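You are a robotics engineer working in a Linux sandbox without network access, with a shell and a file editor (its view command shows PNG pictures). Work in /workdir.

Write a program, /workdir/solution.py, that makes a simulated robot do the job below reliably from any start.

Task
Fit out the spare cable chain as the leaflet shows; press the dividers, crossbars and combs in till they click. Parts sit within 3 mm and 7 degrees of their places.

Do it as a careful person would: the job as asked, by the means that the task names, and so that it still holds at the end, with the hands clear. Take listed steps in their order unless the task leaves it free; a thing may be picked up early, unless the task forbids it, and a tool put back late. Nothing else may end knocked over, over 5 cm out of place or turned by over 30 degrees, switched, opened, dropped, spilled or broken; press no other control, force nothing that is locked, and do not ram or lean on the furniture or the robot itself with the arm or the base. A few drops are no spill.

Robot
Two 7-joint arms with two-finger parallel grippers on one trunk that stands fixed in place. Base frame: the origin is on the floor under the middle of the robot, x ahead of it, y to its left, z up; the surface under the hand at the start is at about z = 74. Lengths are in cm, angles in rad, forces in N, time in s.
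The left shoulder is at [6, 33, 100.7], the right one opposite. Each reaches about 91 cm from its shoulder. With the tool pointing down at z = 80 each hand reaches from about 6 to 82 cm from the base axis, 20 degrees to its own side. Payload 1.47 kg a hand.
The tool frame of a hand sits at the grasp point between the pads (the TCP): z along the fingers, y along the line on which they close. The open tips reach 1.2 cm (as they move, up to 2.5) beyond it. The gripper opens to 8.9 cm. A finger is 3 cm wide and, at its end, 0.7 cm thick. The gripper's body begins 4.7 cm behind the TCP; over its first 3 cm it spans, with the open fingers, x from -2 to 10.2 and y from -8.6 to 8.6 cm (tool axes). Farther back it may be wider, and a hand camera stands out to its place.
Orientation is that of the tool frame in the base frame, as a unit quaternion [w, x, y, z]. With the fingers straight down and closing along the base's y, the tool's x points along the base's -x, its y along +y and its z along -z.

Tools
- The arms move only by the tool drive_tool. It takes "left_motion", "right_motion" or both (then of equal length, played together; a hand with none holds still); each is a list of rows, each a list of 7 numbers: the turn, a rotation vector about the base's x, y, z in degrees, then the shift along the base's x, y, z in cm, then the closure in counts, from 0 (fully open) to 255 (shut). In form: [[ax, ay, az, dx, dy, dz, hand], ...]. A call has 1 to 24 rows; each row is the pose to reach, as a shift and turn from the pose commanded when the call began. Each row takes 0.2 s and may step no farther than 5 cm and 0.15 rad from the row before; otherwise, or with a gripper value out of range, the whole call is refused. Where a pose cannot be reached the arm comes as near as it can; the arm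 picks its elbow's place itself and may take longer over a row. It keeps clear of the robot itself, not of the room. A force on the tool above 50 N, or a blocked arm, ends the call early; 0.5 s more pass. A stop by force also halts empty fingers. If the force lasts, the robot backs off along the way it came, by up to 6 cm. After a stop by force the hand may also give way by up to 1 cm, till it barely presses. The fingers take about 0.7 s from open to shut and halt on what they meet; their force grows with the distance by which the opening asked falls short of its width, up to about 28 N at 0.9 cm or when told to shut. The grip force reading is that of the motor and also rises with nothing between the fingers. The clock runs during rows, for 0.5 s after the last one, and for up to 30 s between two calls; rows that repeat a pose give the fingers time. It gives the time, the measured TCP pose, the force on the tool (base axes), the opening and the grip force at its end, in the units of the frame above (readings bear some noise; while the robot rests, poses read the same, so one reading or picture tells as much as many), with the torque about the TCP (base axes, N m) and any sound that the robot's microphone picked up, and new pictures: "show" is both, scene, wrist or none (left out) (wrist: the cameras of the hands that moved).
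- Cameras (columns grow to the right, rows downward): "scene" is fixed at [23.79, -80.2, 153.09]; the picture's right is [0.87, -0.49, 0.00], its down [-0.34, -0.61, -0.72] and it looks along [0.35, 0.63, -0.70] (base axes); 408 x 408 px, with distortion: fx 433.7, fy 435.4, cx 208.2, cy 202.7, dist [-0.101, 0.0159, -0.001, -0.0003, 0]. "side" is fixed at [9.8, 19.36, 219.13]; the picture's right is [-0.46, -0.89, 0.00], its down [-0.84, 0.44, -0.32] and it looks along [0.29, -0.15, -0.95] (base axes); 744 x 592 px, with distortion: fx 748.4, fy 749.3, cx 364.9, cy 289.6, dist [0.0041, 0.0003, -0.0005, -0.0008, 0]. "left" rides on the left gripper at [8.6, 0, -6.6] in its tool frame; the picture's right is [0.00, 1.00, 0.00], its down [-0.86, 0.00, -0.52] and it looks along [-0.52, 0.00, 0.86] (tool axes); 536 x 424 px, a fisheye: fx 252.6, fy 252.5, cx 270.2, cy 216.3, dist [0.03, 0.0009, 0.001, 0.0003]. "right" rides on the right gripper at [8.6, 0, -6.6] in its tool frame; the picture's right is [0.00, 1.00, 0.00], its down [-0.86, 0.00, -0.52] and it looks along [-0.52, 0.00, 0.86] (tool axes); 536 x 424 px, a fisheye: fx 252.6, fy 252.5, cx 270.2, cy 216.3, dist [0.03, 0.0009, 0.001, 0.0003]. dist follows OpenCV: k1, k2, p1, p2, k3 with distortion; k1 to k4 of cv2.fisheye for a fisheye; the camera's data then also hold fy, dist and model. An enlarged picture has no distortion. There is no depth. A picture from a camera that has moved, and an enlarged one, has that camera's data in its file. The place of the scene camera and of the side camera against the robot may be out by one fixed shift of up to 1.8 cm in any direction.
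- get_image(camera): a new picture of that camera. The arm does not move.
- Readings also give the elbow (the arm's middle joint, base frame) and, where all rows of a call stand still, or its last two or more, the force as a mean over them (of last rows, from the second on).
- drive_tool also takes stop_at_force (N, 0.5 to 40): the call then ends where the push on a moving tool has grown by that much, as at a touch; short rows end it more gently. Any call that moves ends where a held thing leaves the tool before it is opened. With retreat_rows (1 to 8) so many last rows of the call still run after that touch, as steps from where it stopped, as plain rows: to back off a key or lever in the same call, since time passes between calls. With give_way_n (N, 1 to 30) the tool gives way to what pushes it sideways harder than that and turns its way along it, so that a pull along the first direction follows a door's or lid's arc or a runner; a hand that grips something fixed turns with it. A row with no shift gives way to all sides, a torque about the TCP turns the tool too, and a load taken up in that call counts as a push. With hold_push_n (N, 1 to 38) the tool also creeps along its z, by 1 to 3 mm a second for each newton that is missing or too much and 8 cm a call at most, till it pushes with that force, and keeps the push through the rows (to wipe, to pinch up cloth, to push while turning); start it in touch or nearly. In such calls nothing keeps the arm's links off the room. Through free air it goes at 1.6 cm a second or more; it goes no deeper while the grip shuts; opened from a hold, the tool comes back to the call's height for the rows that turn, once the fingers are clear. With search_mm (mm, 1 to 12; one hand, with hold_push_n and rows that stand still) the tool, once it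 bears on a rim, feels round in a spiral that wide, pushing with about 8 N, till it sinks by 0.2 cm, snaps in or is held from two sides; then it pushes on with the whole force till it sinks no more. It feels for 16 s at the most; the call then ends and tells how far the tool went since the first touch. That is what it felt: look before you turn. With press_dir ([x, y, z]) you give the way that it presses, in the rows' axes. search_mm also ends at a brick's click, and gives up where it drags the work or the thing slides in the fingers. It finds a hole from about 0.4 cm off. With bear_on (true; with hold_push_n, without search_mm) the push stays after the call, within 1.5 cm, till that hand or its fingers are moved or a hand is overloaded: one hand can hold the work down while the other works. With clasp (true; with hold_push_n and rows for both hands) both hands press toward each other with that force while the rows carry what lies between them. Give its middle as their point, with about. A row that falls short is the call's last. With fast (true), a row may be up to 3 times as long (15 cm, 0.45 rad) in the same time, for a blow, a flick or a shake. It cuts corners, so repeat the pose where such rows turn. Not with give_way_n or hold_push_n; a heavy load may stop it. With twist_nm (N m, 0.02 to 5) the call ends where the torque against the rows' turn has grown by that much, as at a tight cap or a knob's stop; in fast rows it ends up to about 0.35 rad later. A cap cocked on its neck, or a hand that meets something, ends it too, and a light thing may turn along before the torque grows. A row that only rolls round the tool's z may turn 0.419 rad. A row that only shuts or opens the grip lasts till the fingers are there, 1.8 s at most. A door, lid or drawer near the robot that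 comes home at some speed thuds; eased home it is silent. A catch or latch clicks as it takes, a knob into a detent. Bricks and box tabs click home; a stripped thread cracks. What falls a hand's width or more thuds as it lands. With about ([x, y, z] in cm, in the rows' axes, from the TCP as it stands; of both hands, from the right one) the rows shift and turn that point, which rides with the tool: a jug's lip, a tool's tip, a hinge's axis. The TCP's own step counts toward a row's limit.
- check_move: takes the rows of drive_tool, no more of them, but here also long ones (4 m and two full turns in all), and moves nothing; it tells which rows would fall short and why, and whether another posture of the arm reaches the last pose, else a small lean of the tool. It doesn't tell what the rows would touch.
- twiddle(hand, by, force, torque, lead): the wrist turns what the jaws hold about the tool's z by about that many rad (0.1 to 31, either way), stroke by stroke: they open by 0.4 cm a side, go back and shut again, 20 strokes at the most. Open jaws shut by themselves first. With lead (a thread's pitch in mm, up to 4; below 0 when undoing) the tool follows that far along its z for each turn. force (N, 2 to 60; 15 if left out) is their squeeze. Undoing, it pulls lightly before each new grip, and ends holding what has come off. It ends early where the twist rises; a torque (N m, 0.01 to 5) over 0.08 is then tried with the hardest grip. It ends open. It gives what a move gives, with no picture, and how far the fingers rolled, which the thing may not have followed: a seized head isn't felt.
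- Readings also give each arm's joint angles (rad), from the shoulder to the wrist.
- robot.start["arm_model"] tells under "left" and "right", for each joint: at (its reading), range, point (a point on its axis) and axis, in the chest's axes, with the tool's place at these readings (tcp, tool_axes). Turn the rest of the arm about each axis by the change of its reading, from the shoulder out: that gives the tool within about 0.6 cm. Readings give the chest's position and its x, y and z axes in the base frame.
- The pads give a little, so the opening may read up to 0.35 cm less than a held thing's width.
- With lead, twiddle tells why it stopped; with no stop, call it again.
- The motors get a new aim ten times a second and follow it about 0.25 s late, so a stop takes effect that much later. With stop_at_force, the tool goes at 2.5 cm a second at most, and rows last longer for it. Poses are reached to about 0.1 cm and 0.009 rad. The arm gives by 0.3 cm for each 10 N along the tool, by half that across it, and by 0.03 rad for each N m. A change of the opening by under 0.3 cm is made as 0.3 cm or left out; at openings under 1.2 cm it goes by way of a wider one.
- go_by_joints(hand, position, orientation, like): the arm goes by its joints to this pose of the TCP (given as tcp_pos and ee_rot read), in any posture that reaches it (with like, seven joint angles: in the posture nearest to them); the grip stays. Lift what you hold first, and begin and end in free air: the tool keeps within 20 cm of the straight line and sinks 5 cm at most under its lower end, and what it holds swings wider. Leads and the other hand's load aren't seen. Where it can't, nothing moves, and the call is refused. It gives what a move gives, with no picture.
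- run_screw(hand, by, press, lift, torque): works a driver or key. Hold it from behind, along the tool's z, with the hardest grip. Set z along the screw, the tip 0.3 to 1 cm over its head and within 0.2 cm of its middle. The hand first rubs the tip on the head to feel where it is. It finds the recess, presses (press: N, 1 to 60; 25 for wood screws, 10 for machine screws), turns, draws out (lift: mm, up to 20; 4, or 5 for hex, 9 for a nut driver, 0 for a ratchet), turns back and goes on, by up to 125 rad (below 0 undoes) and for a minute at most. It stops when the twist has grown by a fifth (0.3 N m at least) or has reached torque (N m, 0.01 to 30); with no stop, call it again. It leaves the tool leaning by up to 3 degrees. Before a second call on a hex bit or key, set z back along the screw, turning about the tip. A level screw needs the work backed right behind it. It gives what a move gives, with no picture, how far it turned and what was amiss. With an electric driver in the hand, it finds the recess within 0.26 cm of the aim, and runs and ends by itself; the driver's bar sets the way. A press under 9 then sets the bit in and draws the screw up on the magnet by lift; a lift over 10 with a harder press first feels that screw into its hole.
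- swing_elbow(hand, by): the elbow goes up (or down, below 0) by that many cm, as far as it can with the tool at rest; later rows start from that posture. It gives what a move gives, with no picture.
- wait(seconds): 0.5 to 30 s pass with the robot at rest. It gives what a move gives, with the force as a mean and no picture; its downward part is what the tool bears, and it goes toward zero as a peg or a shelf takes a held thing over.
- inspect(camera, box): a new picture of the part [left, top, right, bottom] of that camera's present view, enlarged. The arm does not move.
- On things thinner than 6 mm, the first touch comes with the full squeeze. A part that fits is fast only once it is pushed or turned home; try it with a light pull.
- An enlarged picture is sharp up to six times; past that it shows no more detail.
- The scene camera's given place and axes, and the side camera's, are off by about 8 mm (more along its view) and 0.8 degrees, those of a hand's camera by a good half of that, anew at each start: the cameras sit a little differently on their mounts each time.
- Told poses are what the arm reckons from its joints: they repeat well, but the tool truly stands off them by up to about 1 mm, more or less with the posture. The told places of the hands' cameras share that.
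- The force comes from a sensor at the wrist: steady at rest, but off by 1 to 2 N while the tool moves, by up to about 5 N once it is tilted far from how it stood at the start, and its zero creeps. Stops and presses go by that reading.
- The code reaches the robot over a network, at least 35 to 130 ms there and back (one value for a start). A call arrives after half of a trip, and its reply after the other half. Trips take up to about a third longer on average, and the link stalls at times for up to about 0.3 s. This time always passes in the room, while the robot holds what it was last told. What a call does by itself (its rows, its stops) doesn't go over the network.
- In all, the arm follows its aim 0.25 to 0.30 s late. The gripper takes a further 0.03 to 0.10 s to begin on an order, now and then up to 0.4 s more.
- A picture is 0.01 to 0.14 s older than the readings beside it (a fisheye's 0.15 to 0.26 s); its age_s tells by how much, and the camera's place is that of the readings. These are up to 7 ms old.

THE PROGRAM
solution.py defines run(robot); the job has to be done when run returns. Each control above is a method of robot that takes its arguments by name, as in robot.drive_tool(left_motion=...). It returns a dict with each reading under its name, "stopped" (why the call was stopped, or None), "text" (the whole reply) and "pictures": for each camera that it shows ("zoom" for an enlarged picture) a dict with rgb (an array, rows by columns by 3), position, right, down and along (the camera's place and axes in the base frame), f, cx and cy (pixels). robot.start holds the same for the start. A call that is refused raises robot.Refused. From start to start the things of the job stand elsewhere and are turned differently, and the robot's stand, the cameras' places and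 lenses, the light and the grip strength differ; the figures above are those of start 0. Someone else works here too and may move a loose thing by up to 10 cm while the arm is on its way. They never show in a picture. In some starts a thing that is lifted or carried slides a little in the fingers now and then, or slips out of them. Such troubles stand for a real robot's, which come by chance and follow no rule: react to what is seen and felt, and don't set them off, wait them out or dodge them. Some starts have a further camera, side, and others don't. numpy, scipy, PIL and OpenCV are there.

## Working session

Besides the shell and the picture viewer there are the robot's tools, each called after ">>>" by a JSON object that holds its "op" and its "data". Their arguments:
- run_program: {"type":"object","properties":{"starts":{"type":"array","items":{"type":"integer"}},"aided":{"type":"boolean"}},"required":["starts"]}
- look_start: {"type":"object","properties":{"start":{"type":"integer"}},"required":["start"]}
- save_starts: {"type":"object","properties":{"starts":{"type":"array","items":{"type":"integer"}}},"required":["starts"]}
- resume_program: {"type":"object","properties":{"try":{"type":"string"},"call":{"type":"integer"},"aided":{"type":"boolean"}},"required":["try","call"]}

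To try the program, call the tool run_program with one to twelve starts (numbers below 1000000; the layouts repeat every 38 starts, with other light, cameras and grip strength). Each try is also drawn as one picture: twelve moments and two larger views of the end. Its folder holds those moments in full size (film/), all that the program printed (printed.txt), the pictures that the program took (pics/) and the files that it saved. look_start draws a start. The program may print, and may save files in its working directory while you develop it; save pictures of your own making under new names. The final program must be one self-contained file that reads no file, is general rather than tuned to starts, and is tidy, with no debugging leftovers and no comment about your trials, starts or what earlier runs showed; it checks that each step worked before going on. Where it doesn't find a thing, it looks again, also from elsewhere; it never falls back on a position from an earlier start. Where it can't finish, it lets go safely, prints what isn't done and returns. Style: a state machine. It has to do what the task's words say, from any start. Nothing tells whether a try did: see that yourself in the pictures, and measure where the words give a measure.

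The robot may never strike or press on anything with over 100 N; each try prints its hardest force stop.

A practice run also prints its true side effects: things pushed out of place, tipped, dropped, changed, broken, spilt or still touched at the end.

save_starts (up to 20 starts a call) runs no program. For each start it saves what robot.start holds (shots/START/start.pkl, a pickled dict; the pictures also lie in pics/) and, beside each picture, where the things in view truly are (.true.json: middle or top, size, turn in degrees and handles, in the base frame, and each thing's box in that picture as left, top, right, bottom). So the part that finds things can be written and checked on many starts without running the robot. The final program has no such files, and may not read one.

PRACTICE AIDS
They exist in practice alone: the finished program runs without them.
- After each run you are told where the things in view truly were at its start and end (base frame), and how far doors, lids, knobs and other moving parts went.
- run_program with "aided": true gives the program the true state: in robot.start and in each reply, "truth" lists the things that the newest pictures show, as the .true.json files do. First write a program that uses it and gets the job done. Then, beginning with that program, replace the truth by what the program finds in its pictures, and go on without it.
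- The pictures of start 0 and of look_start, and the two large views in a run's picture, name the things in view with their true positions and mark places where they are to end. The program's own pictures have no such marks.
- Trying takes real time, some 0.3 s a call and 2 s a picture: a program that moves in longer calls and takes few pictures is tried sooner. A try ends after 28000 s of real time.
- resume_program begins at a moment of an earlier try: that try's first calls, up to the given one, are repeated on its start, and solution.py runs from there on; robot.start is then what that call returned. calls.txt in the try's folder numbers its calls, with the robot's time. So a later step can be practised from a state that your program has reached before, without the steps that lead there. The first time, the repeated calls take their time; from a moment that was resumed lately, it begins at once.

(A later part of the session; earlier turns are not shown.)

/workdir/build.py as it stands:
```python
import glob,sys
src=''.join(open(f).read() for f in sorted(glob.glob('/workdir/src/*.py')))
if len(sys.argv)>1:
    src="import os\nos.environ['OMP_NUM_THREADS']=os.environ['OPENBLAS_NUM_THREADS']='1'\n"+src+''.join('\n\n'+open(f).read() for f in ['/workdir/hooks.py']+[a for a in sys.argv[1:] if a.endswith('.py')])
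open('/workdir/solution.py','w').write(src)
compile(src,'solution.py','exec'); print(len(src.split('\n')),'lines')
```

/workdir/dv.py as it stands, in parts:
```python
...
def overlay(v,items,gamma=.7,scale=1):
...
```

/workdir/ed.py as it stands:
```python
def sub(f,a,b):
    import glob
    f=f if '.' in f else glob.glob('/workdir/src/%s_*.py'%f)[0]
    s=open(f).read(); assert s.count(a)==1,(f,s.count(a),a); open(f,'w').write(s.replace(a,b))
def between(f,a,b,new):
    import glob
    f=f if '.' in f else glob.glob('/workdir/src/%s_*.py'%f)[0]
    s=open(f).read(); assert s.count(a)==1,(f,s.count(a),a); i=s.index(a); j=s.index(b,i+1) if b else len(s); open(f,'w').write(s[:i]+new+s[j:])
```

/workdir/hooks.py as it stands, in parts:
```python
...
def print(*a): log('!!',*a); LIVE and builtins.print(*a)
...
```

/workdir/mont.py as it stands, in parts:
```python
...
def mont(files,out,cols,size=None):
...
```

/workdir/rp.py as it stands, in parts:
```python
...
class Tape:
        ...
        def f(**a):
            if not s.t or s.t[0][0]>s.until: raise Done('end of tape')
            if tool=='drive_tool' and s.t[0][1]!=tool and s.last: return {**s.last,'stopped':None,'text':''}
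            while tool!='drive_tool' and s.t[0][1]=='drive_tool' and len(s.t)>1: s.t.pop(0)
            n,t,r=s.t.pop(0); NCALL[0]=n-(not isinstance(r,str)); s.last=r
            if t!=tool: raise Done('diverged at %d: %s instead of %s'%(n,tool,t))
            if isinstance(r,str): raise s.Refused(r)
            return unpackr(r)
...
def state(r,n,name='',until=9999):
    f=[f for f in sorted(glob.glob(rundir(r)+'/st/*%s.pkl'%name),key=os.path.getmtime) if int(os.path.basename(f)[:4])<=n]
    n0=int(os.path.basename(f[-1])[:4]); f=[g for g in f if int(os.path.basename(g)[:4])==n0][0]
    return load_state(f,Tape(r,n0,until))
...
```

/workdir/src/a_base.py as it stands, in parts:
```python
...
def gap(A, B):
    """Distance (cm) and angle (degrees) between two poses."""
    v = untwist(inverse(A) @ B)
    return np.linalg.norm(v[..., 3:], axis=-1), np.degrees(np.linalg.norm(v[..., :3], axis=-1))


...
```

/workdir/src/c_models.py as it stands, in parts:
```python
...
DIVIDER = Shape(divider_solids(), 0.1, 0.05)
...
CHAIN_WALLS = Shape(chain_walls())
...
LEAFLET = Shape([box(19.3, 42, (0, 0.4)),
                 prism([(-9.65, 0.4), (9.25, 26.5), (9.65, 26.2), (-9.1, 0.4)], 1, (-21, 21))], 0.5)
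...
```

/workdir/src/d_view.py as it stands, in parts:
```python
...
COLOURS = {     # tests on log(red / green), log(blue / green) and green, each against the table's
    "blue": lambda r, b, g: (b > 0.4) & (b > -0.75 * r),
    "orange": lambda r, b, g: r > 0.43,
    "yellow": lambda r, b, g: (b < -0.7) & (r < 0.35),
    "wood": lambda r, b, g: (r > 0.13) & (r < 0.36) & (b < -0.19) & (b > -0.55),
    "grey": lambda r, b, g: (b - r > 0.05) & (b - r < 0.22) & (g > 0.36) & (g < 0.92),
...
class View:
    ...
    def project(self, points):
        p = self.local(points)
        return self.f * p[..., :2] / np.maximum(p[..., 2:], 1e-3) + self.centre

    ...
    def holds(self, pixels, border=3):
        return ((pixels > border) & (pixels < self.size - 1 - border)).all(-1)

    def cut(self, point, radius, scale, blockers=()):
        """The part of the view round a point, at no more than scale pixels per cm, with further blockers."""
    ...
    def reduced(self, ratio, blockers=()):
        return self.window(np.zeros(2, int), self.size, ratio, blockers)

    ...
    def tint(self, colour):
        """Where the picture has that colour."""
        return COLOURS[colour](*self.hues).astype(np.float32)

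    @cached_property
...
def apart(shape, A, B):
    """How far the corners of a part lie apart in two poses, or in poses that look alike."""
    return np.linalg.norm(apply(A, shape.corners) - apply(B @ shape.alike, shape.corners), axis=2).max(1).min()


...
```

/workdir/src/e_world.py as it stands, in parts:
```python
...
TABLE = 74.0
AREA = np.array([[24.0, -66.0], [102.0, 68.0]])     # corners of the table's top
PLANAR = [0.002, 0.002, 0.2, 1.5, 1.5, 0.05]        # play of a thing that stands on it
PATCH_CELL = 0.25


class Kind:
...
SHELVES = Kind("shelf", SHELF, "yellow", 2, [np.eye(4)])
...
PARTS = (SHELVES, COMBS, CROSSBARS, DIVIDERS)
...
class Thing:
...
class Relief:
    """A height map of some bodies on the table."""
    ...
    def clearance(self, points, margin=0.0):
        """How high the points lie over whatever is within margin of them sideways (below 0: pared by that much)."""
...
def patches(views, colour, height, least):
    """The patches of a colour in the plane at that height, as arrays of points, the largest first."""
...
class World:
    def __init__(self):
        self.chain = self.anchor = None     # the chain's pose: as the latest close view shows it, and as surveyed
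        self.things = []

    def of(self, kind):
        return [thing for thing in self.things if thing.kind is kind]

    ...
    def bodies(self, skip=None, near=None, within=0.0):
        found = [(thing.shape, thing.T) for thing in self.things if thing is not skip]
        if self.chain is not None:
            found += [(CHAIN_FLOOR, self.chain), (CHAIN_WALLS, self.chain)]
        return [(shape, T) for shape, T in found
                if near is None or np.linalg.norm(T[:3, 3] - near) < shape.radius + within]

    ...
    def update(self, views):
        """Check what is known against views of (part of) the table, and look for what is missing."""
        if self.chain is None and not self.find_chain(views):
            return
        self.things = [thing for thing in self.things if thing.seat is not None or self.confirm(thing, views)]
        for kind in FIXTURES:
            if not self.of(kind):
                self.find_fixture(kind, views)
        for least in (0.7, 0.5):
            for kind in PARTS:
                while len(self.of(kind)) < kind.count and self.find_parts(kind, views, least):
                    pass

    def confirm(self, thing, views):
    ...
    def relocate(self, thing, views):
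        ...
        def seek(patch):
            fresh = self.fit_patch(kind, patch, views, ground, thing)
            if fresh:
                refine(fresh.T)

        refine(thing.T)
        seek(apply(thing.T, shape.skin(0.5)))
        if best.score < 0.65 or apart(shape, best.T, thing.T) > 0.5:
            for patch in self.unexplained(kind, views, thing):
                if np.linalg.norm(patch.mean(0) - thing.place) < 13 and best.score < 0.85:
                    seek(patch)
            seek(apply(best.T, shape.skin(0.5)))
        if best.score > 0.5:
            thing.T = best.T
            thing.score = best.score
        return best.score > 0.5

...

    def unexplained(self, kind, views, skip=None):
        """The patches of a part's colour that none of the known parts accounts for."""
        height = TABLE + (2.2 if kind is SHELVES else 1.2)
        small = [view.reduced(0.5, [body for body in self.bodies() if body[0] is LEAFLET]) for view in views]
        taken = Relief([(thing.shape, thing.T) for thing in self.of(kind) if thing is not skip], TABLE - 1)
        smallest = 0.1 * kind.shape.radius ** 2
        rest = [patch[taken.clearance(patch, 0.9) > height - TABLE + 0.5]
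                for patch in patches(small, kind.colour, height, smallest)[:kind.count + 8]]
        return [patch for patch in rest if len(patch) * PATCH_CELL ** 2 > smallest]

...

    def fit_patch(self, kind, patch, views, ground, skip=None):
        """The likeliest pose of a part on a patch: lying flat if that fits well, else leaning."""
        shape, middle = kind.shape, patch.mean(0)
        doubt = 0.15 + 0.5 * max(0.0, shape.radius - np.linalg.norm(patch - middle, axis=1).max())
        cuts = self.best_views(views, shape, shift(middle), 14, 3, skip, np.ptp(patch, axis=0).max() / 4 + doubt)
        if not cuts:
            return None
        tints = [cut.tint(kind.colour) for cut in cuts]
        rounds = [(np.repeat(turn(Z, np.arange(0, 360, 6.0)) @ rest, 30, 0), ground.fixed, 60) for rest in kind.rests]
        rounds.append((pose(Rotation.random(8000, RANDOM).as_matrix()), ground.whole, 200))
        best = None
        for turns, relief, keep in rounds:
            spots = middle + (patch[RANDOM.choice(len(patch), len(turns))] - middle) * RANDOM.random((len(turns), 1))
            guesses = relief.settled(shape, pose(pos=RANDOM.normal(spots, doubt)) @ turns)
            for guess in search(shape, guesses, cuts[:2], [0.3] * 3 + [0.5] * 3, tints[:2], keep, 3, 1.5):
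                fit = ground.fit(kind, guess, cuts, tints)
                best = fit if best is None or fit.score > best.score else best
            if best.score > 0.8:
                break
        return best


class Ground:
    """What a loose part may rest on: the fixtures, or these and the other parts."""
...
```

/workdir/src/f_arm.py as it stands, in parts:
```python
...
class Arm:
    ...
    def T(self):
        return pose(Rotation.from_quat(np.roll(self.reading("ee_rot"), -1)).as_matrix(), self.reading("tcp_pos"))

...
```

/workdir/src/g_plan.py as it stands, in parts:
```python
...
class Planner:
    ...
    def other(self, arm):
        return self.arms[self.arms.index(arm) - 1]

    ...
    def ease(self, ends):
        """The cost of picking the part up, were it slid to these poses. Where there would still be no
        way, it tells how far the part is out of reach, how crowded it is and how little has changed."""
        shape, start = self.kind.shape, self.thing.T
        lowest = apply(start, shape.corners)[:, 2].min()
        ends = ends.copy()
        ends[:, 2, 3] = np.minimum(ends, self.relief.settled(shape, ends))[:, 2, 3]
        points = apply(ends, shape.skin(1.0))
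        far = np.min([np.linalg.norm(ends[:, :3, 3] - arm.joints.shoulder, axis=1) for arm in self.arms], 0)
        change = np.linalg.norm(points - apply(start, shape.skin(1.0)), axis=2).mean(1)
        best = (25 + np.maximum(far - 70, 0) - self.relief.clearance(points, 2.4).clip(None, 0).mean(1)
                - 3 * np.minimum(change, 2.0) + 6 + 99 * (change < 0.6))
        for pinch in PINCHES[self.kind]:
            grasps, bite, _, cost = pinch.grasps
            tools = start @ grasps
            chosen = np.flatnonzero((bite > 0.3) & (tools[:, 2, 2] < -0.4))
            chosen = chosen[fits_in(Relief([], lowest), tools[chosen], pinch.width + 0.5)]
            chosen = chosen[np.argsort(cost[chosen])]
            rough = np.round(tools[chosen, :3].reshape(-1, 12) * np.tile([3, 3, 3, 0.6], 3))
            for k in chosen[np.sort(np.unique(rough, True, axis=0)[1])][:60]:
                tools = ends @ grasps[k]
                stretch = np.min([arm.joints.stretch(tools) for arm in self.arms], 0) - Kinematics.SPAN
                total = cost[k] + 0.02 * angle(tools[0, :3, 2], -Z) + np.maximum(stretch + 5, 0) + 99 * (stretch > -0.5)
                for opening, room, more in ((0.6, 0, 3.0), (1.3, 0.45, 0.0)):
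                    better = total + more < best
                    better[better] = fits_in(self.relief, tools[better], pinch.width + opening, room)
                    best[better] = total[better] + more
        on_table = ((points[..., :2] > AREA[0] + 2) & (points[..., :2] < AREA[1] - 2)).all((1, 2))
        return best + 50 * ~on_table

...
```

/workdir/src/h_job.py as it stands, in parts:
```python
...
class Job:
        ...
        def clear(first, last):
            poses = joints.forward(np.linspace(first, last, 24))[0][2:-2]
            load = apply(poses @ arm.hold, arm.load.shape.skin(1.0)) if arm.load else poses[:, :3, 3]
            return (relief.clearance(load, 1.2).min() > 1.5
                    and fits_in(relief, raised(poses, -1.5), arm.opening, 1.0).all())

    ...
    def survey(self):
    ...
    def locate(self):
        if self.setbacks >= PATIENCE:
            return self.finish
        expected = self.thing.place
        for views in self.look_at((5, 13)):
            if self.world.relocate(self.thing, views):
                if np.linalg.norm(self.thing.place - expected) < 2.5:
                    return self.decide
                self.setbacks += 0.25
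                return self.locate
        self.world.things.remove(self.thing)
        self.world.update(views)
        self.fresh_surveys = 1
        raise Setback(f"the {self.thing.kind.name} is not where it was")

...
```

```bash
cd /workdir && cat src/c_models.py; cat hooks.py; cat lg.sh
```

```text
# ---------------------------------------------------------------------------
# The things of the job, and the gripper
# ---------------------------------------------------------------------------
PITCH = 6.2         # of the chain's links, which follow one another along its y axis
FLOOR = 1.2         # top of the links' floor bars over the table
COMB_Y = 18.75      # of the slots in the end brackets
DIVIDER_X = 1.8     # of the slots in the floor bars


def divider_solids():
    prongs = [prism([(s * 0.54, 0.4), (s * 1.3, 0.4), (s * 1.3, 2.2), (s * 0.76, 2.2), (s * 0.54, 1.8)],
                    1, (-0.2, 0.2)) for s in (-1, 1)]
    return [box(2.0, 0.88, (-2.2, -1.6)), box(2.6, 1.2, (-1.6, -1.3)), box(2.6, 0.4, (-1.3, 0.4)), *prongs]


def comb_solids():
    solids = [box(0.88, 6.0, (-1.9, -1.3)), box(1.2, 8.8, (-1.3, -0.1))]
    for y in 1.3 * np.arange(-3, 4):
        solids += [box(1.2, (y - 0.3, y + 0.3), (-0.1, 1.5)), box(1.2, (y - 0.5, y + 0.5), (1.5, 1.9))]
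    return solids


def crossbar_solids():
    return [box(2.2, 11.6, (0.0, 0.7))] + [box(1.8, (s * 4.4, s * 4.9), (-0.7, 0.0)) for s in (-1, 1)]


def shelf_solids():
    return [box(2.4, 3.0, 0.4)] + [box(1.0, (s * 1.5, s * 2.6), 0.4) for s in (-1, 1)]


def slab(xs, ys, zs, columns=(), rows=()):
    """A slab with a hole wherever one of the columns (from x, to x) crosses one of the rows."""
    x, y = [xs[0], *np.ravel(columns), xs[1]], [ys[0], *np.ravel(rows), ys[1]]
    return ([box(xs, y[k:k + 2], zs) for k in range(0, len(y), 2)]
            + [box(x[k:k + 2], row, zs) for row in rows for k in range(0, len(x), 2)])


def spans(middles, length):
    return [(m - length / 2, m + length / 2) for m in middles]


def chain_floor():
    solids = [box(14.8, 42, (0, 0.4))]
    for y in (-COMB_Y, *PITCH * np.arange(-2, 3), COMB_Y):
        slots = {PITCH: (spans((-DIVIDER_X, DIVIDER_X), 1.0), spans([y], 2.1)),
                 COMB_Y: (spans([0], 6.12), spans([y], 1.0))}.get(abs(y), ())
        solids += slab((-5, 5), (y - 1.6, y + 1.6), (0.41, FLOOR), *slots)
    return solids


def chain_walls():
    solids = []
    for side in (-1, 1):
        x = (side * 5.0, side * 5.8)
        for y in PITCH * np.arange(-2, 3):
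            solids.append(box(x, (y - 1.18, y + 1.18), (0.4, 5.1)))
        for y in PITCH * np.arange(-1.5, 2):
            solids.append(box(x, (y - 1.92, y + 1.92), (0.4, 5.8)))
        for s in (-1, 1):
            outline = [(13.58, 0.4), (20.35, 0.4), (20.35, 2.5), (17.45, 5.8), (13.58, 5.8)]
            solids.append(prism([(s * y, z) for y, z in outline], 0, x))
    return solids


def divider_holder_solids():
    ribs = [box((s * 2.8, s * 3.85), (3.5, 10.1), (0.87, 1.9)) for s in (-1, 1)]
    pockets = slab((-7.5, 7.5), (-10.5, 2.2), (0.87, 1.6), spans((-3.3, 3.3), 2.2), spans((-7.5, -1.0), 1.05))
    return [box(15, 21, (0, 0.87)), *pockets, *ribs]


def rounded(half, front, back, radius, both):
    """Outline (x, z) of a plate with round corners at its front, or at both ends."""
    t = np.linspace(0, np.pi / 2, 5)
    side = list(zip(half - radius * (1 - np.sin(t)), front - radius * (1 - np.cos(t))))
    side += [(x, front + back - z) for x, z in side[::-1]] if both else [(half, back)]
    return side + [(-x, z) for x, z in side[::-1]]


DIVIDER = Shape(divider_solids(), 0.1, 0.05)
COMB = Shape(comb_solids(), 0.15, 0.05)
CROSSBAR = Shape(crossbar_solids(), 0.15, 0.06)
SHELF = Shape(shelf_solids(), 0.1, 0.04, alike=(np.eye(4), HALF_TURN, turn(X, 180), turn(Y, 180)))
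CHAIN_FLOOR = Shape(chain_floor(), 0.2, 0.03)
CHAIN_WALLS = Shape(chain_walls())
DIVIDER_HOLDER = Shape(divider_holder_solids(), 0.3, 0.03)
COMB_HOLDER = Shape([box(27, 5, (0, 1.0)),
                     *slab((-13.5, 13.5), (-2.5, 2.5), (1.0, 1.7), spans((-7, 7), 6.2), spans([0], 1.05))], 0.3, 0.03)
FINGER_TIP = Shape([prism(rounded(1.47, -0.12, -3.86, 0.29, True), 1, (0, 0.2)),
                    prism(rounded(1.59, 0, -3.99, 0.38, False), 1, (0.2, 0.7))])
LEAFLET = Shape([box(19.3, 42, (0, 0.4)),
                 prism([(-9.65, 0.4), (9.25, 26.5), (9.65, 26.2), (-9.1, 0.4)], 1, (-21, 21))], 0.5)

OPEN = 8.89         # the gripper's widest opening
PER_COUNT = 0.035   # and how much it closes for each count
MOUNT = frame([-0.517, 0, 0.856], [-0.856, 0, -0.517], [8.6, 0, -6.6])      # of a hand's camera, as built
PALM = Shape([box(4.6, 10.4, (-8, -4.6)), prism([(-2.3, -5), (2.3, -5), (3.7, -15), (-3.7, -15)], 1, (-5.2, 5.2)),
              box((-5.6, 0), 3.4, (-12, -8.3)),
              np.vstack([apply(MOUNT, box(3.2, 3.2, (-3.0, 0.1))), box((2, 4), 3.2, (-15, -11))]),
              prism(5 * np.c_[np.cos(np.arange(8) * np.pi / 4), np.sin(np.arange(8) * np.pi / 4)], 2, (-30, -15))])


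def tip_of(opening):
    """How far the finger tips reach beyond the TCP."""
    return np.sqrt(30.25 - (opening / 2 - 0.9) ** 2) - 2.984


@lru_cache(maxsize=32)
def finger_tips(opening):
    side = shift(0, opening / 2, tip_of(opening))
    lean = turn(Y, -0.14)
    return Shape.joined([(FINGER_TIP, lean @ side), (FINGER_TIP, lean @ HALF_TURN @ side)], 0.08)


@lru_cache(maxsize=64)
def fingers(opening):
    """Both fingers with their links."""
    y, z = opening / 2, tip_of(opening)
    knee = np.array([5.35, -3.9]) + opening * np.array([0.365, -0.3])
    links = [(y + 0.5, z - 3.9), (y + 1.7, z - 3.9), knee + [0, 0.5], knee - [0, 0.9], (5.2, -10), (1.4, -7.5)]
    side = [box(3.18, (y, y + 0.7), (z - 4, z - 0.38)),
            prism(rounded(1.59, z, z - 0.5, 0.38, False), 1, (y, y + 0.7)),
            box(1.58, (y + 0.7, y + 1.39), (z - 4, z - 1.14)),
            box(2.9, (y + 0.5, y + 1.7), (z - 5.1, z - 3.9)),
            prism([(y + 0.5, z - 4.5), (y + 1.7, z - 4.5), (2.6, -7.5), (1.4, -7.5)], 0, (-1.8, 1.8)),
            prism(links, 0, (-0.8, 0.8))]
    return Shape(side + [apply(HALF_TURN, solid) for solid in side])


def gripper(T, opening):
    return [(fingers(round(opening, 1)), T), (PALM, T)]
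import pickle,time,sys,traceback,io,builtins
np.set_printoptions(precision=2,suppress=True,linewidth=220)
cv2.setNumThreads(1)
LIVE=not globals().get('OFFLINE')
LOG=open('log.txt','w') if LIVE else sys.stdout
TAPE=open('tape.pkl','wb') if LIVE else None
def log(*a): builtins.print(*a,file=LOG,flush=True)
def print(*a): log('!!',*a); LIVE and builtins.print(*a)
_call=Link.call; NCALL=[0]; NPIC=[0]; TRUTH={}
def packr(r):
    r=dict(r); r['pictures']={k:{**p,'rgb':cv2.imencode('.png',p['rgb'],[cv2.IMWRITE_PNG_COMPRESSION,1])[1]} for k,p in (r.get('pictures') or {}).items()}; return r
def call(self,tool,**a):
    try: r=_call(self,tool,**a)
    except Setback as e:
        log('#-',tool,'REFUSED',e)
        if LIVE: pickle.dump((NCALL[0],tool,str(e)),TAPE); TAPE.flush()
        raise
    NCALL[0]+=1
    if LIVE: pickle.dump((NCALL[0],tool,packr(r)),TAPE); TAPE.flush()
    h=a.get('hand') or a.get('camera') or ('left' if 'left_motion' in a else 'right' if 'right_motion' in a else None)
    extra=[t for t in r['text'].split('\n') if t and not t.startswith(('left','right','chest','time_s','truth','stopped'))]
    R=self.readings
    if tool=='inspect': NPIC[0]+=1; log('#%d'%NCALL[0],'pic',h,a['box'])
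    elif h: log('#%d'%NCALL[0],'%.0f'%R['time_s'],tool[:5],h[0],len(a.get(h+'_motion',[])),{k:v for k,v in a.items() if k not in('hand','position','orientation','like','left_motion','right_motion')} or '',R[h+'_tcp_pos'],'F',R[h+'_force'],'w',R[h+'_width'],R[h+'_grip_force'],(r['stopped'] or '')[:200],*extra)
    elif extra: log('#%d'%NCALL[0],tool,*extra)
    return r
Link.call=call
NAMES={'divider':'chain divider','shelf':'chain shelf','crossbar':'chain crossbar','comb':'tie comb','leaflet':'cable chain leaflet'}
def truth_of(kind,p):
    c=[(np.linalg.norm(np.array(u['centre'])-p),i,u) for i,u in enumerate(JOB[0].link.readings.get('truth') or []) if u['name']==NAMES.get(kind.name,kind.name)] if JOB else []
    if not c: return ''
    u=min(c)[2]; return 'truth-d %s tilt %s'%(np.array(u['centre'])-p,u.get('tilt'))
JOB=[]
def pp(T): return '%s r%s'%(T[:3,3],np.degrees(untwist(T)[:3]).round(1))
def dd(A,B): return 'd%s r%s'%((B-A)[:3,3],np.degrees(untwist(B@inverse(A))[:3]).round(1))
def wrap(cls,name,after):
    f=getattr(cls,name)
    def g(*a,**k):
        t0=time.process_time(); two=bool(after.__kwdefaults__); pre=after(None,*a) if two else None
        r=f(*a,**k); m=after(r,*a,pre=pre) if two else after(r,*a)
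        log('   ',name,m,'(%.1fs)'%(time.process_time()-t0)); return r
    g.__name__=name; setattr(cls,name,g)
LASTFIT=[None]; _fe=fit_edges; FITS=[]
def fit_edges(shapes,T,views,*a):
    r=_fe(shapes,T,views,*a); LASTFIT[0]=r; r.views=views; r.shapes=shapes; return r
def keep(name,r):
    if not LIVE and r is not None: FITS.append((NCALL[0],name,r))
def _see(r,self,view,hold,c): keep('see',r); return '%.2f n%d %s hold %s'%(r.score,r.count,dd(hold,r.T),r.T[:3,3])+' '+(truth_of(JOB[0].thing.kind,(JOB[0].arm.T@r.T)[:3,3]) if JOB else '')
wrap(Pinch,'see',_see)
def _ver(r,self,thing,T,*a): keep('verify',r); return r and '%.2f n%d %s %s'%(r.score,r.count,dd(T,r.T),truth_of(thing.kind,r.T[:3,3]))
wrap(World,'verify',_ver)
def _rel(r,self,thing,*a,pre=None):
    if pre is None: return [thing.T.copy()]
    return '%s %.2f %s at %s tilt %.0f %s'%(r,getattr(thing,'score',0),dd(pre[0],thing.T),thing.place,angle(thing.T[:3,2],Z),truth_of(thing.kind,thing.place))
wrap(World,'relocate',_rel)
def _rc(r,self,views,place,*a,pre=None):
    if pre is None: return [self.chain.copy()]
    keep('chain',LASTFIT[0]); return '%s %.2f n%d moved %s now %s'%(r,LASTFIT[0].score,LASTFIT[0].count,apply(self.chain@inverse(pre[0]),place)-place,pp(self.chain))
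wrap(World,'refit_chain',_rc)
wrap(World,'update',lambda r,self,v:(None if self.chain is None else pp(self.chain),len(self.things),' | '.join('%s %s %.2f'%(t.kind.name[:5],t.place.round(1),getattr(t,'score',0)) for t in self.things if t.seat is None) if len(v)>4 else ''))
wrap(Planner,'pick',lambda p,self:p and '%s %s pinch%d cost %.1f gap %.1f tilt %.0f bite %.2f'%(p.arm.hand,p.sequel,PINCHES[self.kind].index(p.pinch),p.cost,p.opening-p.pinch.width,angle((self.thing.T@p.grasp)[:3,2],-Z),p.pinch.rate(p.grasp[None])[0][0]))
wrap(Planner,'nudge',lambda d,self:d and ('cost %.1f'%d[0],d[1].hand,(d[3]-d[2])[:2,3].round(1),'tilt %.0f'%angle(d[2][:3,2],-Z),'moves',(d[5]-self.thing.T)[:2,3].round(1),'turn %.0f'%gap(d[5],self.thing.T)[1]))
def _consts():
    C={k:v for k,v in globals().items() if isinstance(v,(Shape,Kind)) or k=='MOUNT'}
    C.update({f'{k.name}{i}':p for k,ps in PINCHES.items() for i,p in enumerate(ps)}); C.update({k.name:k for k in FIXTURES})
    C.update({k:v for k,v in globals().items() if isinstance(v,type) and v.__module__==Job.__module__})
    return C
class _P(pickle.Pickler):
    def persistent_id(s,o): return 'ROBOT' if o is s.robot else s.ids.get(id(o))
    def reducer_override(s,o):
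        if isinstance(o,View): return View,(o.rgb,o.f,o.centre,o.T,[],o.white)
        return NotImplemented
class _U(pickle.Unpickler):
    def persistent_load(s,k): return s.robot if k=='ROBOT' else s.C[k]
def save_state(job):
    os.makedirs('st',exist_ok=True); d=dict(job.__dict__); d['state']=job.state.__name__; pics=job.link.readings.pop('pictures',None)
    with open('st/%04d_%s.pkl'%(NCALL[0],d['state']),'wb') as f:
        p=_P(f); p.robot=job.link.robot; p.ids={id(v):k for k,v in _consts().items()}; p.dump((d,NCALL[0],RANDOM.bit_generator.state))
def load_state(path,robot):
    u=_U(open(path,'rb')); u.robot=robot; u.C=_consts(); d,NCALL[0],RANDOM.bit_generator.state=u.load()
    for t in d['world'].things: t.__dict__.setdefault('jams',[])
    job=Job.__new__(Job); job.__dict__.update(d); job.state=getattr(job,d['state']); JOB[:]=[job]; return job
def _state(name):
    f=getattr(Job,name)
    def g(self):
        if LIVE: save_state(self)
        log('==',name,self.thing.kind.name if self.thing else '','call',NCALL[0],'cpu %.0f'%time.process_time(),'setbacks',self.setbacks)
        if STOP and STOP(self,name) or (LIVE and NCALL[0]>CAP): log('STOPPED'); return None
        return f(self)
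    g.__name__=name; setattr(Job,name,g)
STOP=None; CAP=1700; RESUME=None
def hook_states():
    for n in 'calibrate survey choose locate decide pick nudge revisit put_down measure hand_over lay carry align insert press let_go push check recover review finish clear'.split():
        if hasattr(Job,n): _state(n)
def run(robot):
    hook_states()
    job=load_state(RESUME,robot) if RESUME else Job(robot); JOB[:]=[job]
    try: job.run()
    except Exception: log(traceback.format_exc()); raise
    finally: log('END cpu %.0f calls %d pics %d clicks %d'%(time.process_time(),NCALL[0],NPIC[0],job.link.clicks))
#!/bin/bash
# lg.sh RUN [all]  : condensed log
d=/workdir/runs/$1; [ -d $d ] || d=$(ls -d /workdir/runs/$1* | tail -1)
if [ -z "$2" ]; then grep -v "^#" $d/log.txt | cut -c1-230; else awk -v a=$2 -v b=$3 '/^#[0-9]/{n=substr($1,2)+0} n>=a&&n<=b' $d/log.txt | grep -v " pic " | sed 's/stopped in row \([0-9]*\) ([a-z]* hand): /STOP\1 /; s/the force on the tool changed by as much as was asked.*got/force/; s/; the commanded pose is now the measured one//; s/.stop_at_force./sf/' | cut -c1-260; fi
```

```bash
cd /workdir && ls runs | tail -50 | tr '\n' ' '; ls runs/029_start44; for d in runs/028_* runs/029_*; do echo $d $(cat $d/printed.txt | head -3 | cut -c1-150); done
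```

```text
021_start24 022_start0 022_start12 022_start19 022_start24 022_start4 022_start7 023_start0 024_start24 025_start0 025_start20 025_start24 025_start34 025_start36 025_start4 026_start1 026_start15 026_start18 026_start21 026_start22 026_start25 026_start29 026_start31 026_start33 026_start5 026_start8 026_start9 027_start29 028_start11 028_start14 028_start16 028_start17 028_start23 028_start26 028_start27 028_start28 028_start3 028_start30 028_start32 028_start6 029_start44 029_start49 029_start51 029_start64 029_start68 029_start72 030_start51 031_start51 032_start51 033_start51 calls.txt
film
film.png
log.txt
pics
printed.txt
solution.py
st
tape.pkl
runs/028_start11
runs/028_start14 pick: the left arm was stopped: stopped in row 1 (left hand): the held thing left the tool; the commanded pose is now the measured one
runs/028_start16
runs/028_start17 push: the crossbar does not lie as it did
runs/028_start23 pick: the fingers met something on their way to the divider
runs/028_start26 pick: the right arm was stopped: stopped in row 3 (right hand): the held thing left the tool; the commanded pose is now the measured one
runs/028_start27
runs/028_start28 pick: the right arm fell 1.1 cm and 0 degrees short pick: the right arm fell 1.5 cm and 0 degrees short
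runs/028_start3
runs/028_start30
runs/028_start32 hand_over: the right arm was stopped: stopped (right hand): the held thing left the tool; the commanded pose is now the measured one pick: the comb is caught or has slipped
runs/028_start6
runs/029_start44 measure: the divider is not seen in the hand measure: the divider is not seen in the hand measure: the divider is not seen in the hand
runs/029_start49 carry: let go for practice decide: no way to get at the shelf decide: no way to get at the shelf
runs/029_start51 carry: the right arm was stopped: stopped (right hand): the held thing left the tool; the commanded pose is now the measured one decide: no way to get at the divider nudge: the left arm fell 0.4 cm and 0 degrees short
runs/029_start64 align: the left arm was stopped: stopped in row 1 (left hand): the held thing left the tool; the commanded pose is now the measured one Not done: 1 x divider Not done: 2 x shelf
runs/029_start68 measure: let go for practice align: let go for practice Not done: 5 x crossbar
runs/029_start72 pick: the jaws shut to 3.8 cm on the divider, not to 4.4 decide: no way to get at the divider decide: no way to get at the divider
```

```bash
cd /workdir && ./lg.sh 029_start44 | sed -n 1,400p | grep -v "refit\|verify" | awk 'NR>25' | head -80
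```

```text
== decide divider call 144 cpu 19 setbacks 0
    pick right pass pinch0 cost 4.2 gap 1.3 tilt 0 bite 0.93 (4.3s)
== pick divider call 144 cpu 23 setbacks 0
== measure divider call 154 cpu 23 setbacks 0
    see 0.80 n212 d[ 0.   -0.02 -0.01] r[0.2 0.  0.2] hold [-2.45 -0.01  2.27] truth-d [-0.01 -0.03 -0.01] tilt 97 (0.1s)
== hand_over divider call 156 cpu 24 setbacks 0
    see 0.75 n211 d[-0.   -0.01 -0.  ] r[0.3 0.  0.1] hold [-2.46  0.    2.27] truth-d [ 0.02 -0.07 -0.05] tilt 52 (0.2s)
== measure divider call 171 cpu 24 setbacks 0
    see 0.65 n81 d[-0.   -0.02 -0.  ] r[-0.   0.2 -0. ] hold [-0.   -0.02  2.37] truth-d [ 0.02 -0.06  0.09] tilt 52 (0.1s)
== carry divider call 173 cpu 24 setbacks 0
== align divider call 174 cpu 24 setbacks 0
    see 0.76 n81 d[-0.    0.01 -0.  ] r[-0.   0.2  0. ] hold [-0.    0.01  2.37] truth-d [ 0.05 -0.04  0.05] tilt 0 (0.1s)
== insert divider call 181 cpu 25 setbacks 0
== press divider call 183 cpu 25 setbacks 0
== let_go divider call 189 cpu 25 setbacks 0
== check divider call 192 cpu 25 setbacks 0
== choose divider call 195 cpu 25 setbacks 0
== locate divider call 195 cpu 25 setbacks 0
    relocate True 0.80 d[-0.02 -0.1   0.01] r[-0.   0.   0.4] at [ 45.04 -12.87  74.46] tilt 97 truth-d [ 0.06 -0.03 -0.06] tilt 97 (0.2s)
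== decide divider call 204 cpu 25 setbacks 0
    pick right pass pinch0 cost 4.7 gap 0.8 tilt 1 bite 0.93 (5.1s)
== pick divider call 204 cpu 30 setbacks 0
== measure divider call 214 cpu 30 setbacks 0
    see 0.73 n200 d[-0.02 -0.   -0.02] r[-0.  -0.  -0.1] hold [-1.8   0.01  2.22] truth-d [-0.03  0.04  0.04] tilt 97 (0.1s)
== hand_over divider call 216 cpu 31 setbacks 0
    see 0.64 n199 d[ 0.01  0.   -0.09] r[-0.4  0.  -0.1] hold [-1.76  0.01  2.15] truth-d [0.03 0.09 0.01] tilt 71 (0.2s)
== measure divider call 231 cpu 31 setbacks 0
    see 0.69 n95 d[-0.01 -0.   -0.01] r[-0.  -0.1 -0. ] hold [-0.01 -0.    2.71] truth-d [0.08 0.07 0.09] tilt 71 (0.1s)
== carry divider call 233 cpu 31 setbacks 0
== align divider call 234 cpu 31 setbacks 0
    see 0.75 n91 d[-0.    0.01 -0.1 ] r[-0.   0.2 -0. ] hold [-0.    0.01  2.62] truth-d [ 0.03 -0.    0.04] tilt 0 (0.1s)
== insert divider call 241 cpu 32 setbacks 0
== press divider call 243 cpu 32 setbacks 0
== let_go divider call 248 cpu 32 setbacks 0
== check divider call 251 cpu 32 setbacks 0
== choose divider call 255 cpu 32 setbacks 0
== locate divider call 255 cpu 32 setbacks 0
    relocate True 0.81 d[-0.1  -0.06 -0.01] r[-0.   0.  -0.7] at [ 65.42 -19.27  74.46] tilt 97 truth-d [ 0.08 -0.03 -0.06] tilt 97 (0.3s)
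== decide divider call 265 cpu 32 setbacks 0
    pick right lay pinch3 cost 13.3 gap 1.3 tilt 7 bite 0.16 (0.4s)
    nudge ('cost 2.7', 'right', array([ 0., -4.]), 'tilt 7', 'moves', array([ 0.4, -2.9]), 'turn 11') (1.5s)
== pick divider call 265 cpu 34 setbacks 0
== measure divider call 276 cpu 34 setbacks 0
    see 0.39 n219 d[-0.    0.03 -0.  ] r[-0.4 -0.   0.4] hold [-0.04  0.01  2.11] truth-d [-0.16 -0.02  0.09] tilt 88 (0.3s)
!! measure: the divider is not seen in the hand
== recover divider call 278 cpu 35 setbacks 1
== measure divider call 278 cpu 35 setbacks 1
    see 0.38 n219 d[-0.    0.03 -0.  ] r[-0.4 -0.   0.3] hold [-0.04  0.    2.11] truth-d [-0.16 -0.02  0.09] tilt 88 (0.2s)
!! measure: the divider is not seen in the hand
== recover divider call 279 cpu 35 setbacks 2
== measure divider call 279 cpu 35 setbacks 2
    see 0.39 n219 d[-0.    0.03 -0.  ] r[-0.4 -0.   0.4] hold [-0.04  0.    2.11] truth-d [-0.16 -0.02  0.09] tilt 88 (0.3s)
!! measure: the divider is not seen in the hand
== recover divider call 280 cpu 35 setbacks 3
== lay divider call 280 cpu 35 setbacks 3
!! lay: the right arm was stopped: stopped (right hand): the held thing left the tool; the commanded pose is now the measured one
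== recover divider call 281 cpu 35 setbacks 4
== lay divider call 281 cpu 35 setbacks 4
== locate divider call 286 cpu 36 setbacks 4.5
    relocate False 0.81 d[0. 0. 0.] r[0. 0. 0.] at [34.   -9.97 74.47] tilt 97 truth-d [-14.3    0.57  -0.07] tilt 97 (0.7s)
    relocate False 0.81 d[0. 0. 0.] r[0. 0. 0.] at [34.   -9.97 74.47] tilt 97 truth-d [-14.3    0.57  -0.07] tilt 97 (0.7s)
    update ('[56.44  0.06 73.99] r[0. 0. 0.]', 15, '') (0.1s)
!! locate: the divider is not where it was
== recover divider call 300 cpu 37 setbacks 5.5
== choose divider call 300 cpu 37 setbacks 5.5
== survey  call 300 cpu 37 setbacks 5.5
    update ('[56.44  0.06 73.99] r[0. 0. 0.]', 16, 'leafl [90.5 -0.8 74. ] 0.75 | divid [ 60.  -32.5  74. ] 0.79 | shelf [ 66.7 -35.7  76.1] 0.89 | shelf [ 66.8 -29.1  76.1] 0.85 | comb [40.3  1.8 74.6] 0.75 | cross [40.7 18.  74.
== choose  call 350 cpu 41 setbacks 5.5
== locate divider call 350 cpu 41 setbacks 5.5
    relocate False 0.67 d[0. 0. 0.] r[0. 0. 0.] at [28.02 30.89 75.32] tilt 77 truth-d [ 26.68 -24.69   1.48] tilt 0 (0.8s)
    relocate False 0.67 d[0. 0. 0.] r[0. 0. 0.] at [28.02 30.89 75.32] tilt 77 truth-d [ 26.68 -24.69   1.48] tilt 0 (0.7s)
    update ('[56.44  0.06 73.99] r[0. 0. 0.]', 15, '') (0.1s)
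!! locate: the divider is not where it was
== recover divider call 364 cpu 43 setbacks 6.5
== choose divider call 364 cpu 43 setbacks 6.5
== survey  call 364 cpu 43 setbacks 6.5
    update ('[56.44  0.06 73.99] r[0. 0. 0.]', 16, 'leafl [90.5 -0.8 74. ] 0.75 | divid [ 60.  -32.5  74. ] 0.79 | shelf [ 66.7 -35.7  76.1] 0.89 | shelf [ 66.8 -29.1  76.1] 0.85 | comb [40.3  1.8 74.6] 0.75 | cross [40.7 18.  74.
== choose  call 413 cpu 46 setbacks 6.5
== locate divider call 413 cpu 46 setbacks 6.5
    relocate False 0.60 d[0. 0. 0.] r[0. 0. 0.] at [29.47 33.04 74.54] tilt 98 truth-d [ 25.23 -26.84   2.26] tilt 0 (0.8s)
```

```bash
cd /workdir && cat > t17.py <<'E'
exec(open('rp.py').read())
job=state('029_44',300,'survey')
views=[]
_u=World.update
def upd(self,v): views.extend(v); return _u(self,v)
World.update=upd
job.survey()
p=np.array([28.02,30.89,75.3]); ims=[]
for v in views:
    c=v.cut(p,8,30)
    if c is not None and v.holds(v.project(p)): ims.append(overlay(c,[(DIVIDER,job.world.things[-1].T)],1,400/c.size.max())); ims.append(cv2.resize(v.rgb[...,::-1],(400,400)))
mont(ims,'v/a.png',2)
E
python t17.py | grep -v "^#" | cut -c1-200
```

```text
== survey  call 300 cpu 1 setbacks 5.5
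    update ('[56.44  0.06 73.99] r[0. 0. 0.]', 16, 'leafl [90.5 -0.8 74. ] 0.75 | divid [ 60.  -32.5  74. ] 0.79 | shelf [ 66.7 -35.7  76.1] 0.89 | shelf [ 66.8 -29.1  76.1] 0.85 | comb [40.3  1.8 74.
```

View /workdir/v/a.png

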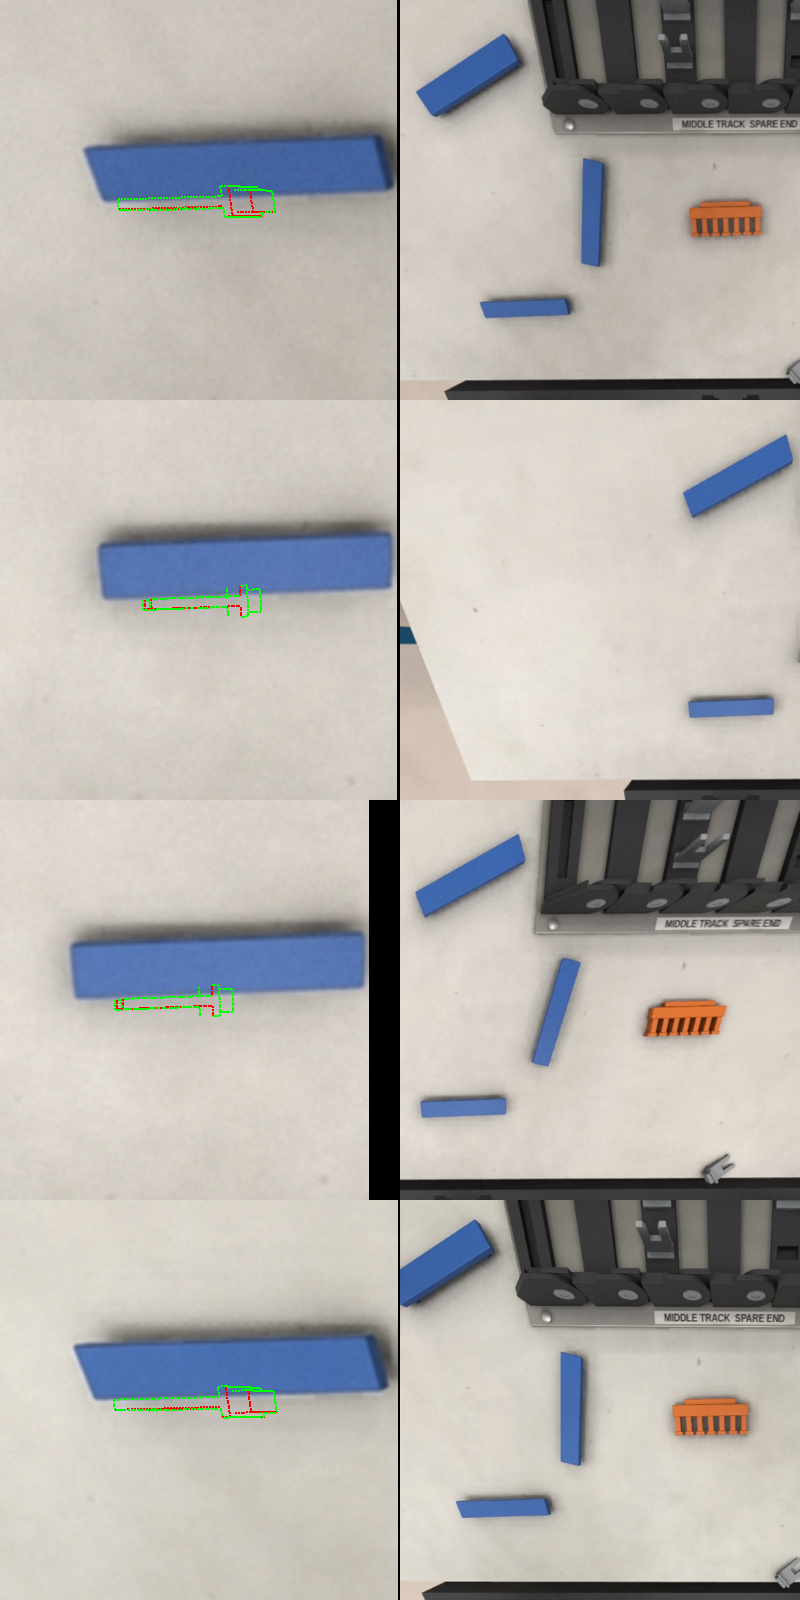

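```bash
cd /workdir && python - <<'E'
from ed import *
sub('e',"AREA = np.array([[24.0, -66.0], [102.0, 68.0]])     # corners of the table's top",
        "AREA = np.array([[15.0, -66.0], [102.0, 68.0]])     # corners of a field that holds the table's top")
sub('g',"on_table = ((points[..., :2] > AREA[0] + 2) & (points[..., :2] < AREA[1] - 2)).all((1, 2))",
        "on_table = ((points[..., :2] > AREA[0] + 11) & (points[..., :2] < AREA[1] - 11)).all((1, 2))")
sub('d','''        """Where the picture has that colour."""
        return COLOURS[colour](*self.hues).astype(np.float32)
''','''        """Where the picture has that colour. The blurred rim of a blue thing does not count as grey."""
        mask = COLOURS[colour](*self.hues).astype(np.float32)
        return mask * (1 - cv2.dilate(self.tint("blue"), np.ones((7, 7), np.uint8))) if colour == "grey" else mask
''')
sub('e','''        self.things = []

    def of(''','''        self.things = []
        self.vanished = []                  # the parts that a close look did not find again

    def of(''')
sub('e','''        for least in (0.7, 0.5):
            for kind in PARTS:
                while len(self.of(kind)) < kind.count and self.find_parts(kind, views, least):
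                    pass
''','''        for least, level, kind in itertools.product((0.7, 0.5), LEVELS, PARTS):
            while len(self.of(kind)) < kind.count and self.find_parts(kind, views, level, least):
                pass
''')
sub('e','''PATCH_CELL = 0.25
''','''PATCH_CELL = 0.25
LEVELS = (1.2, 3.0, 5.8)                            # heights over the table at which parts are looked for
''')
between('e','    def unexplained(self','    def fit_patch(','''    def unexplained(self, kind, views, level, skip=None):
        """The patches of a part's colour, at that level, that none of the known parts accounts for."""
        level += kind is SHELVES
        small = [view.reduced(0.5, [body for body in self.bodies() if body[0] in (LEAFLET, CHAIN_WALLS)]) for view in views]
        taken = Relief([(thing.shape, thing.T) for thing in self.of(kind) if thing is not skip], TABLE - 1)
        smallest = 0.1 * kind.shape.radius ** 2
        rest = [patch[taken.clearance(patch, 0.9) > level + 0.5]
                for patch in patches(small, kind.colour, TABLE + level, smallest)[:kind.count + 8]]
        return [patch for patch in rest if len(patch) * PATCH_CELL ** 2 > smallest]

    def find_parts(self, kind, views, level, least):
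        """Fit the part to the unexplained patches of its colour, and keep the fits that score at least
        that much, or more where one has vanished before. Tells whether there were any."""
        ground, known = Ground(self), len(self.things)
        fits = [self.fit_patch(kind, patch, views, ground) for patch in self.unexplained(kind, views, level)]
        for fit in sorted(filter(None, fits), key=lambda f: -f.score):
            free = all(apart(kind.shape, fit.T, other.T) > 1.5 for other in self.of(kind))
            doubt = sum(0.1 for other in self.vanished if other.kind is kind and gap(other.T, fit.T)[0] < 3)
            if DEBUG: print("   cand", kind.name, level, fit.T[:3, 3].round(1), "%.2f" % fit.score, fit.terms)
            if fit.score > min(least + doubt, 0.7) and free and len(self.of(kind)) < kind.count:
                self.things.append(Thing(kind, fit.T))
                self.things[-1].score = fit.score
        return len(self.things) > known

''')
sub('e','''            for patch in self.unexplained(kind, views, thing):
                if np.linalg.norm(patch.mean(0) - thing.place) < 13 and best.score < 0.85:
                    seek(patch)
''','''            for level in LEVELS:
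                for patch in self.unexplained(kind, views, level, thing) if level == LEVELS[0] or best.score < 0.65 else ():
                    if np.linalg.norm(patch.mean(0) - thing.place) < 13 and best.score < 0.85:
                        seek(patch)
''')
sub('h','''        self.world.things.remove(self.thing)
        self.world.update(views)
''','''        self.world.things.remove(self.thing)
        self.world.vanished.append(self.thing)
        self.world.update(views)
''')
sub('hooks.py',"    job=Job.__new__(Job);","    d['world'].__dict__.setdefault('vanished',[])\n    job=Job.__new__(Job);")
E
python build.py dev
cat > t17.py <<'E'
exec(open('rp.py').read())
DEBUG=True
for a in sys.argv[1:]:
    r,n=a.split(':'); job=state(r,int(n),'survey'); job.survey(); FITS.clear()
E
python t17.py 029_44:300 029_64:294 | grep -v "^#" | cut -c1-600
```

```text
2497 lines
== survey  call 300 cpu 0 setbacks 5.5
!!    cand divider 1.2 [19.6 -9.3 74.5] 0.78 [0.71 0.95 0.   0.  ]
    update ('[56.44  0.06 73.99] r[0. 0. 0.]', 16, 'leafl [90.5 -0.8 74. ] 0.75 | divid [ 60.  -32.5  74. ] 0.79 | shelf [ 66.7 -35.7  76.1] 0.89 | shelf [ 66.8 -29.1  76.1] 0.85 | comb [40.3  1.8 74.6] 0.75 | cross [40.7 18.  74.7] 0.80 | cross [53.7 28.4 74.7] 0.78 | cross [72.3 21.8 74.7] 0.74 | comb [ 52.3 -22.9  74.8] 0.66 | cross [63.7 32.7 74.7] 0.70 | cross [29.5 29.1 74.7] 0.64 | comb  [71.3  0.1 74. ] 0.63 | divid [19.6 -9.3 74.5] 0.78') (1.6s)
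== survey  call 294 cpu 3 setbacks 1
!!    cand divider 1.2 [21.8 21.6 74.5] 0.45 [0.58 0.16 0.   0.  ]
!!    cand divider 1.2 [21.9  3.5 74.5] 0.37 [0.41 0.27 0.   0.  ]
!!    cand divider 1.2 [ 20.7 -21.9  74.5] 0.30 [0.32 0.23 0.   0.  ]
!!    cand divider 1.2 [21.2 22.9 75.3] 0.29 [ 0.49 -0.02  0.    0.05]
!!    cand divider 1.2 [ 22.9 -24.8  75.3] 0.27 [0.39 0.15 0.   0.05]
!!    cand divider 3.0 [57.9  1.2 76.8] 0.70 [0.84 0.47 0.   0.03]
!!    cand divider 3.0 [21.9  3.8 74.5] 0.38 [0.41 0.29 0.   0.  ]
!!    cand divider 3.0 [23.3 18.7 75.3] 0.35 [ 0.72 -0.02  0.    0.15]
!!    cand divider 3.0 [ 22.  -23.8  74.5] 0.29 [0.34 0.17 0.   0.  ]
!!    cand divider 3.0 [ 20.4 -21.5  74.5] 0.28 [0.33 0.16 0.   0.  ]
    update ('[61.52 10.02 73.99] r[ 0.   0.  -0.1]', 16, 'leafl [95.   5.9 74. ] 0.72 | divid [ 67.7 -26.   74. ] 0.74 | comb  [76.2 10.  74. ] 0.59 | shelf [ 74.5 -22.9  76.1] 0.86 | shelf [ 74.4 -29.5  76.1] 0.80 | comb [79.1 30.1 74.6] 0.87 | comb [72.9 42.  74.6] 0.87 | cross [79.1 48.8 74.7] 0.85 | cross [45.4 46.1 74.7] 0.85 | cross [63.2 53.3 74.7] 0.83 | cross [45.4 18.8 74.7] 0.80 | cross [65.8 37.1 74.7] 0.80 | divid [57.9  1.2 76.8] 0.70') (5.4s)
```

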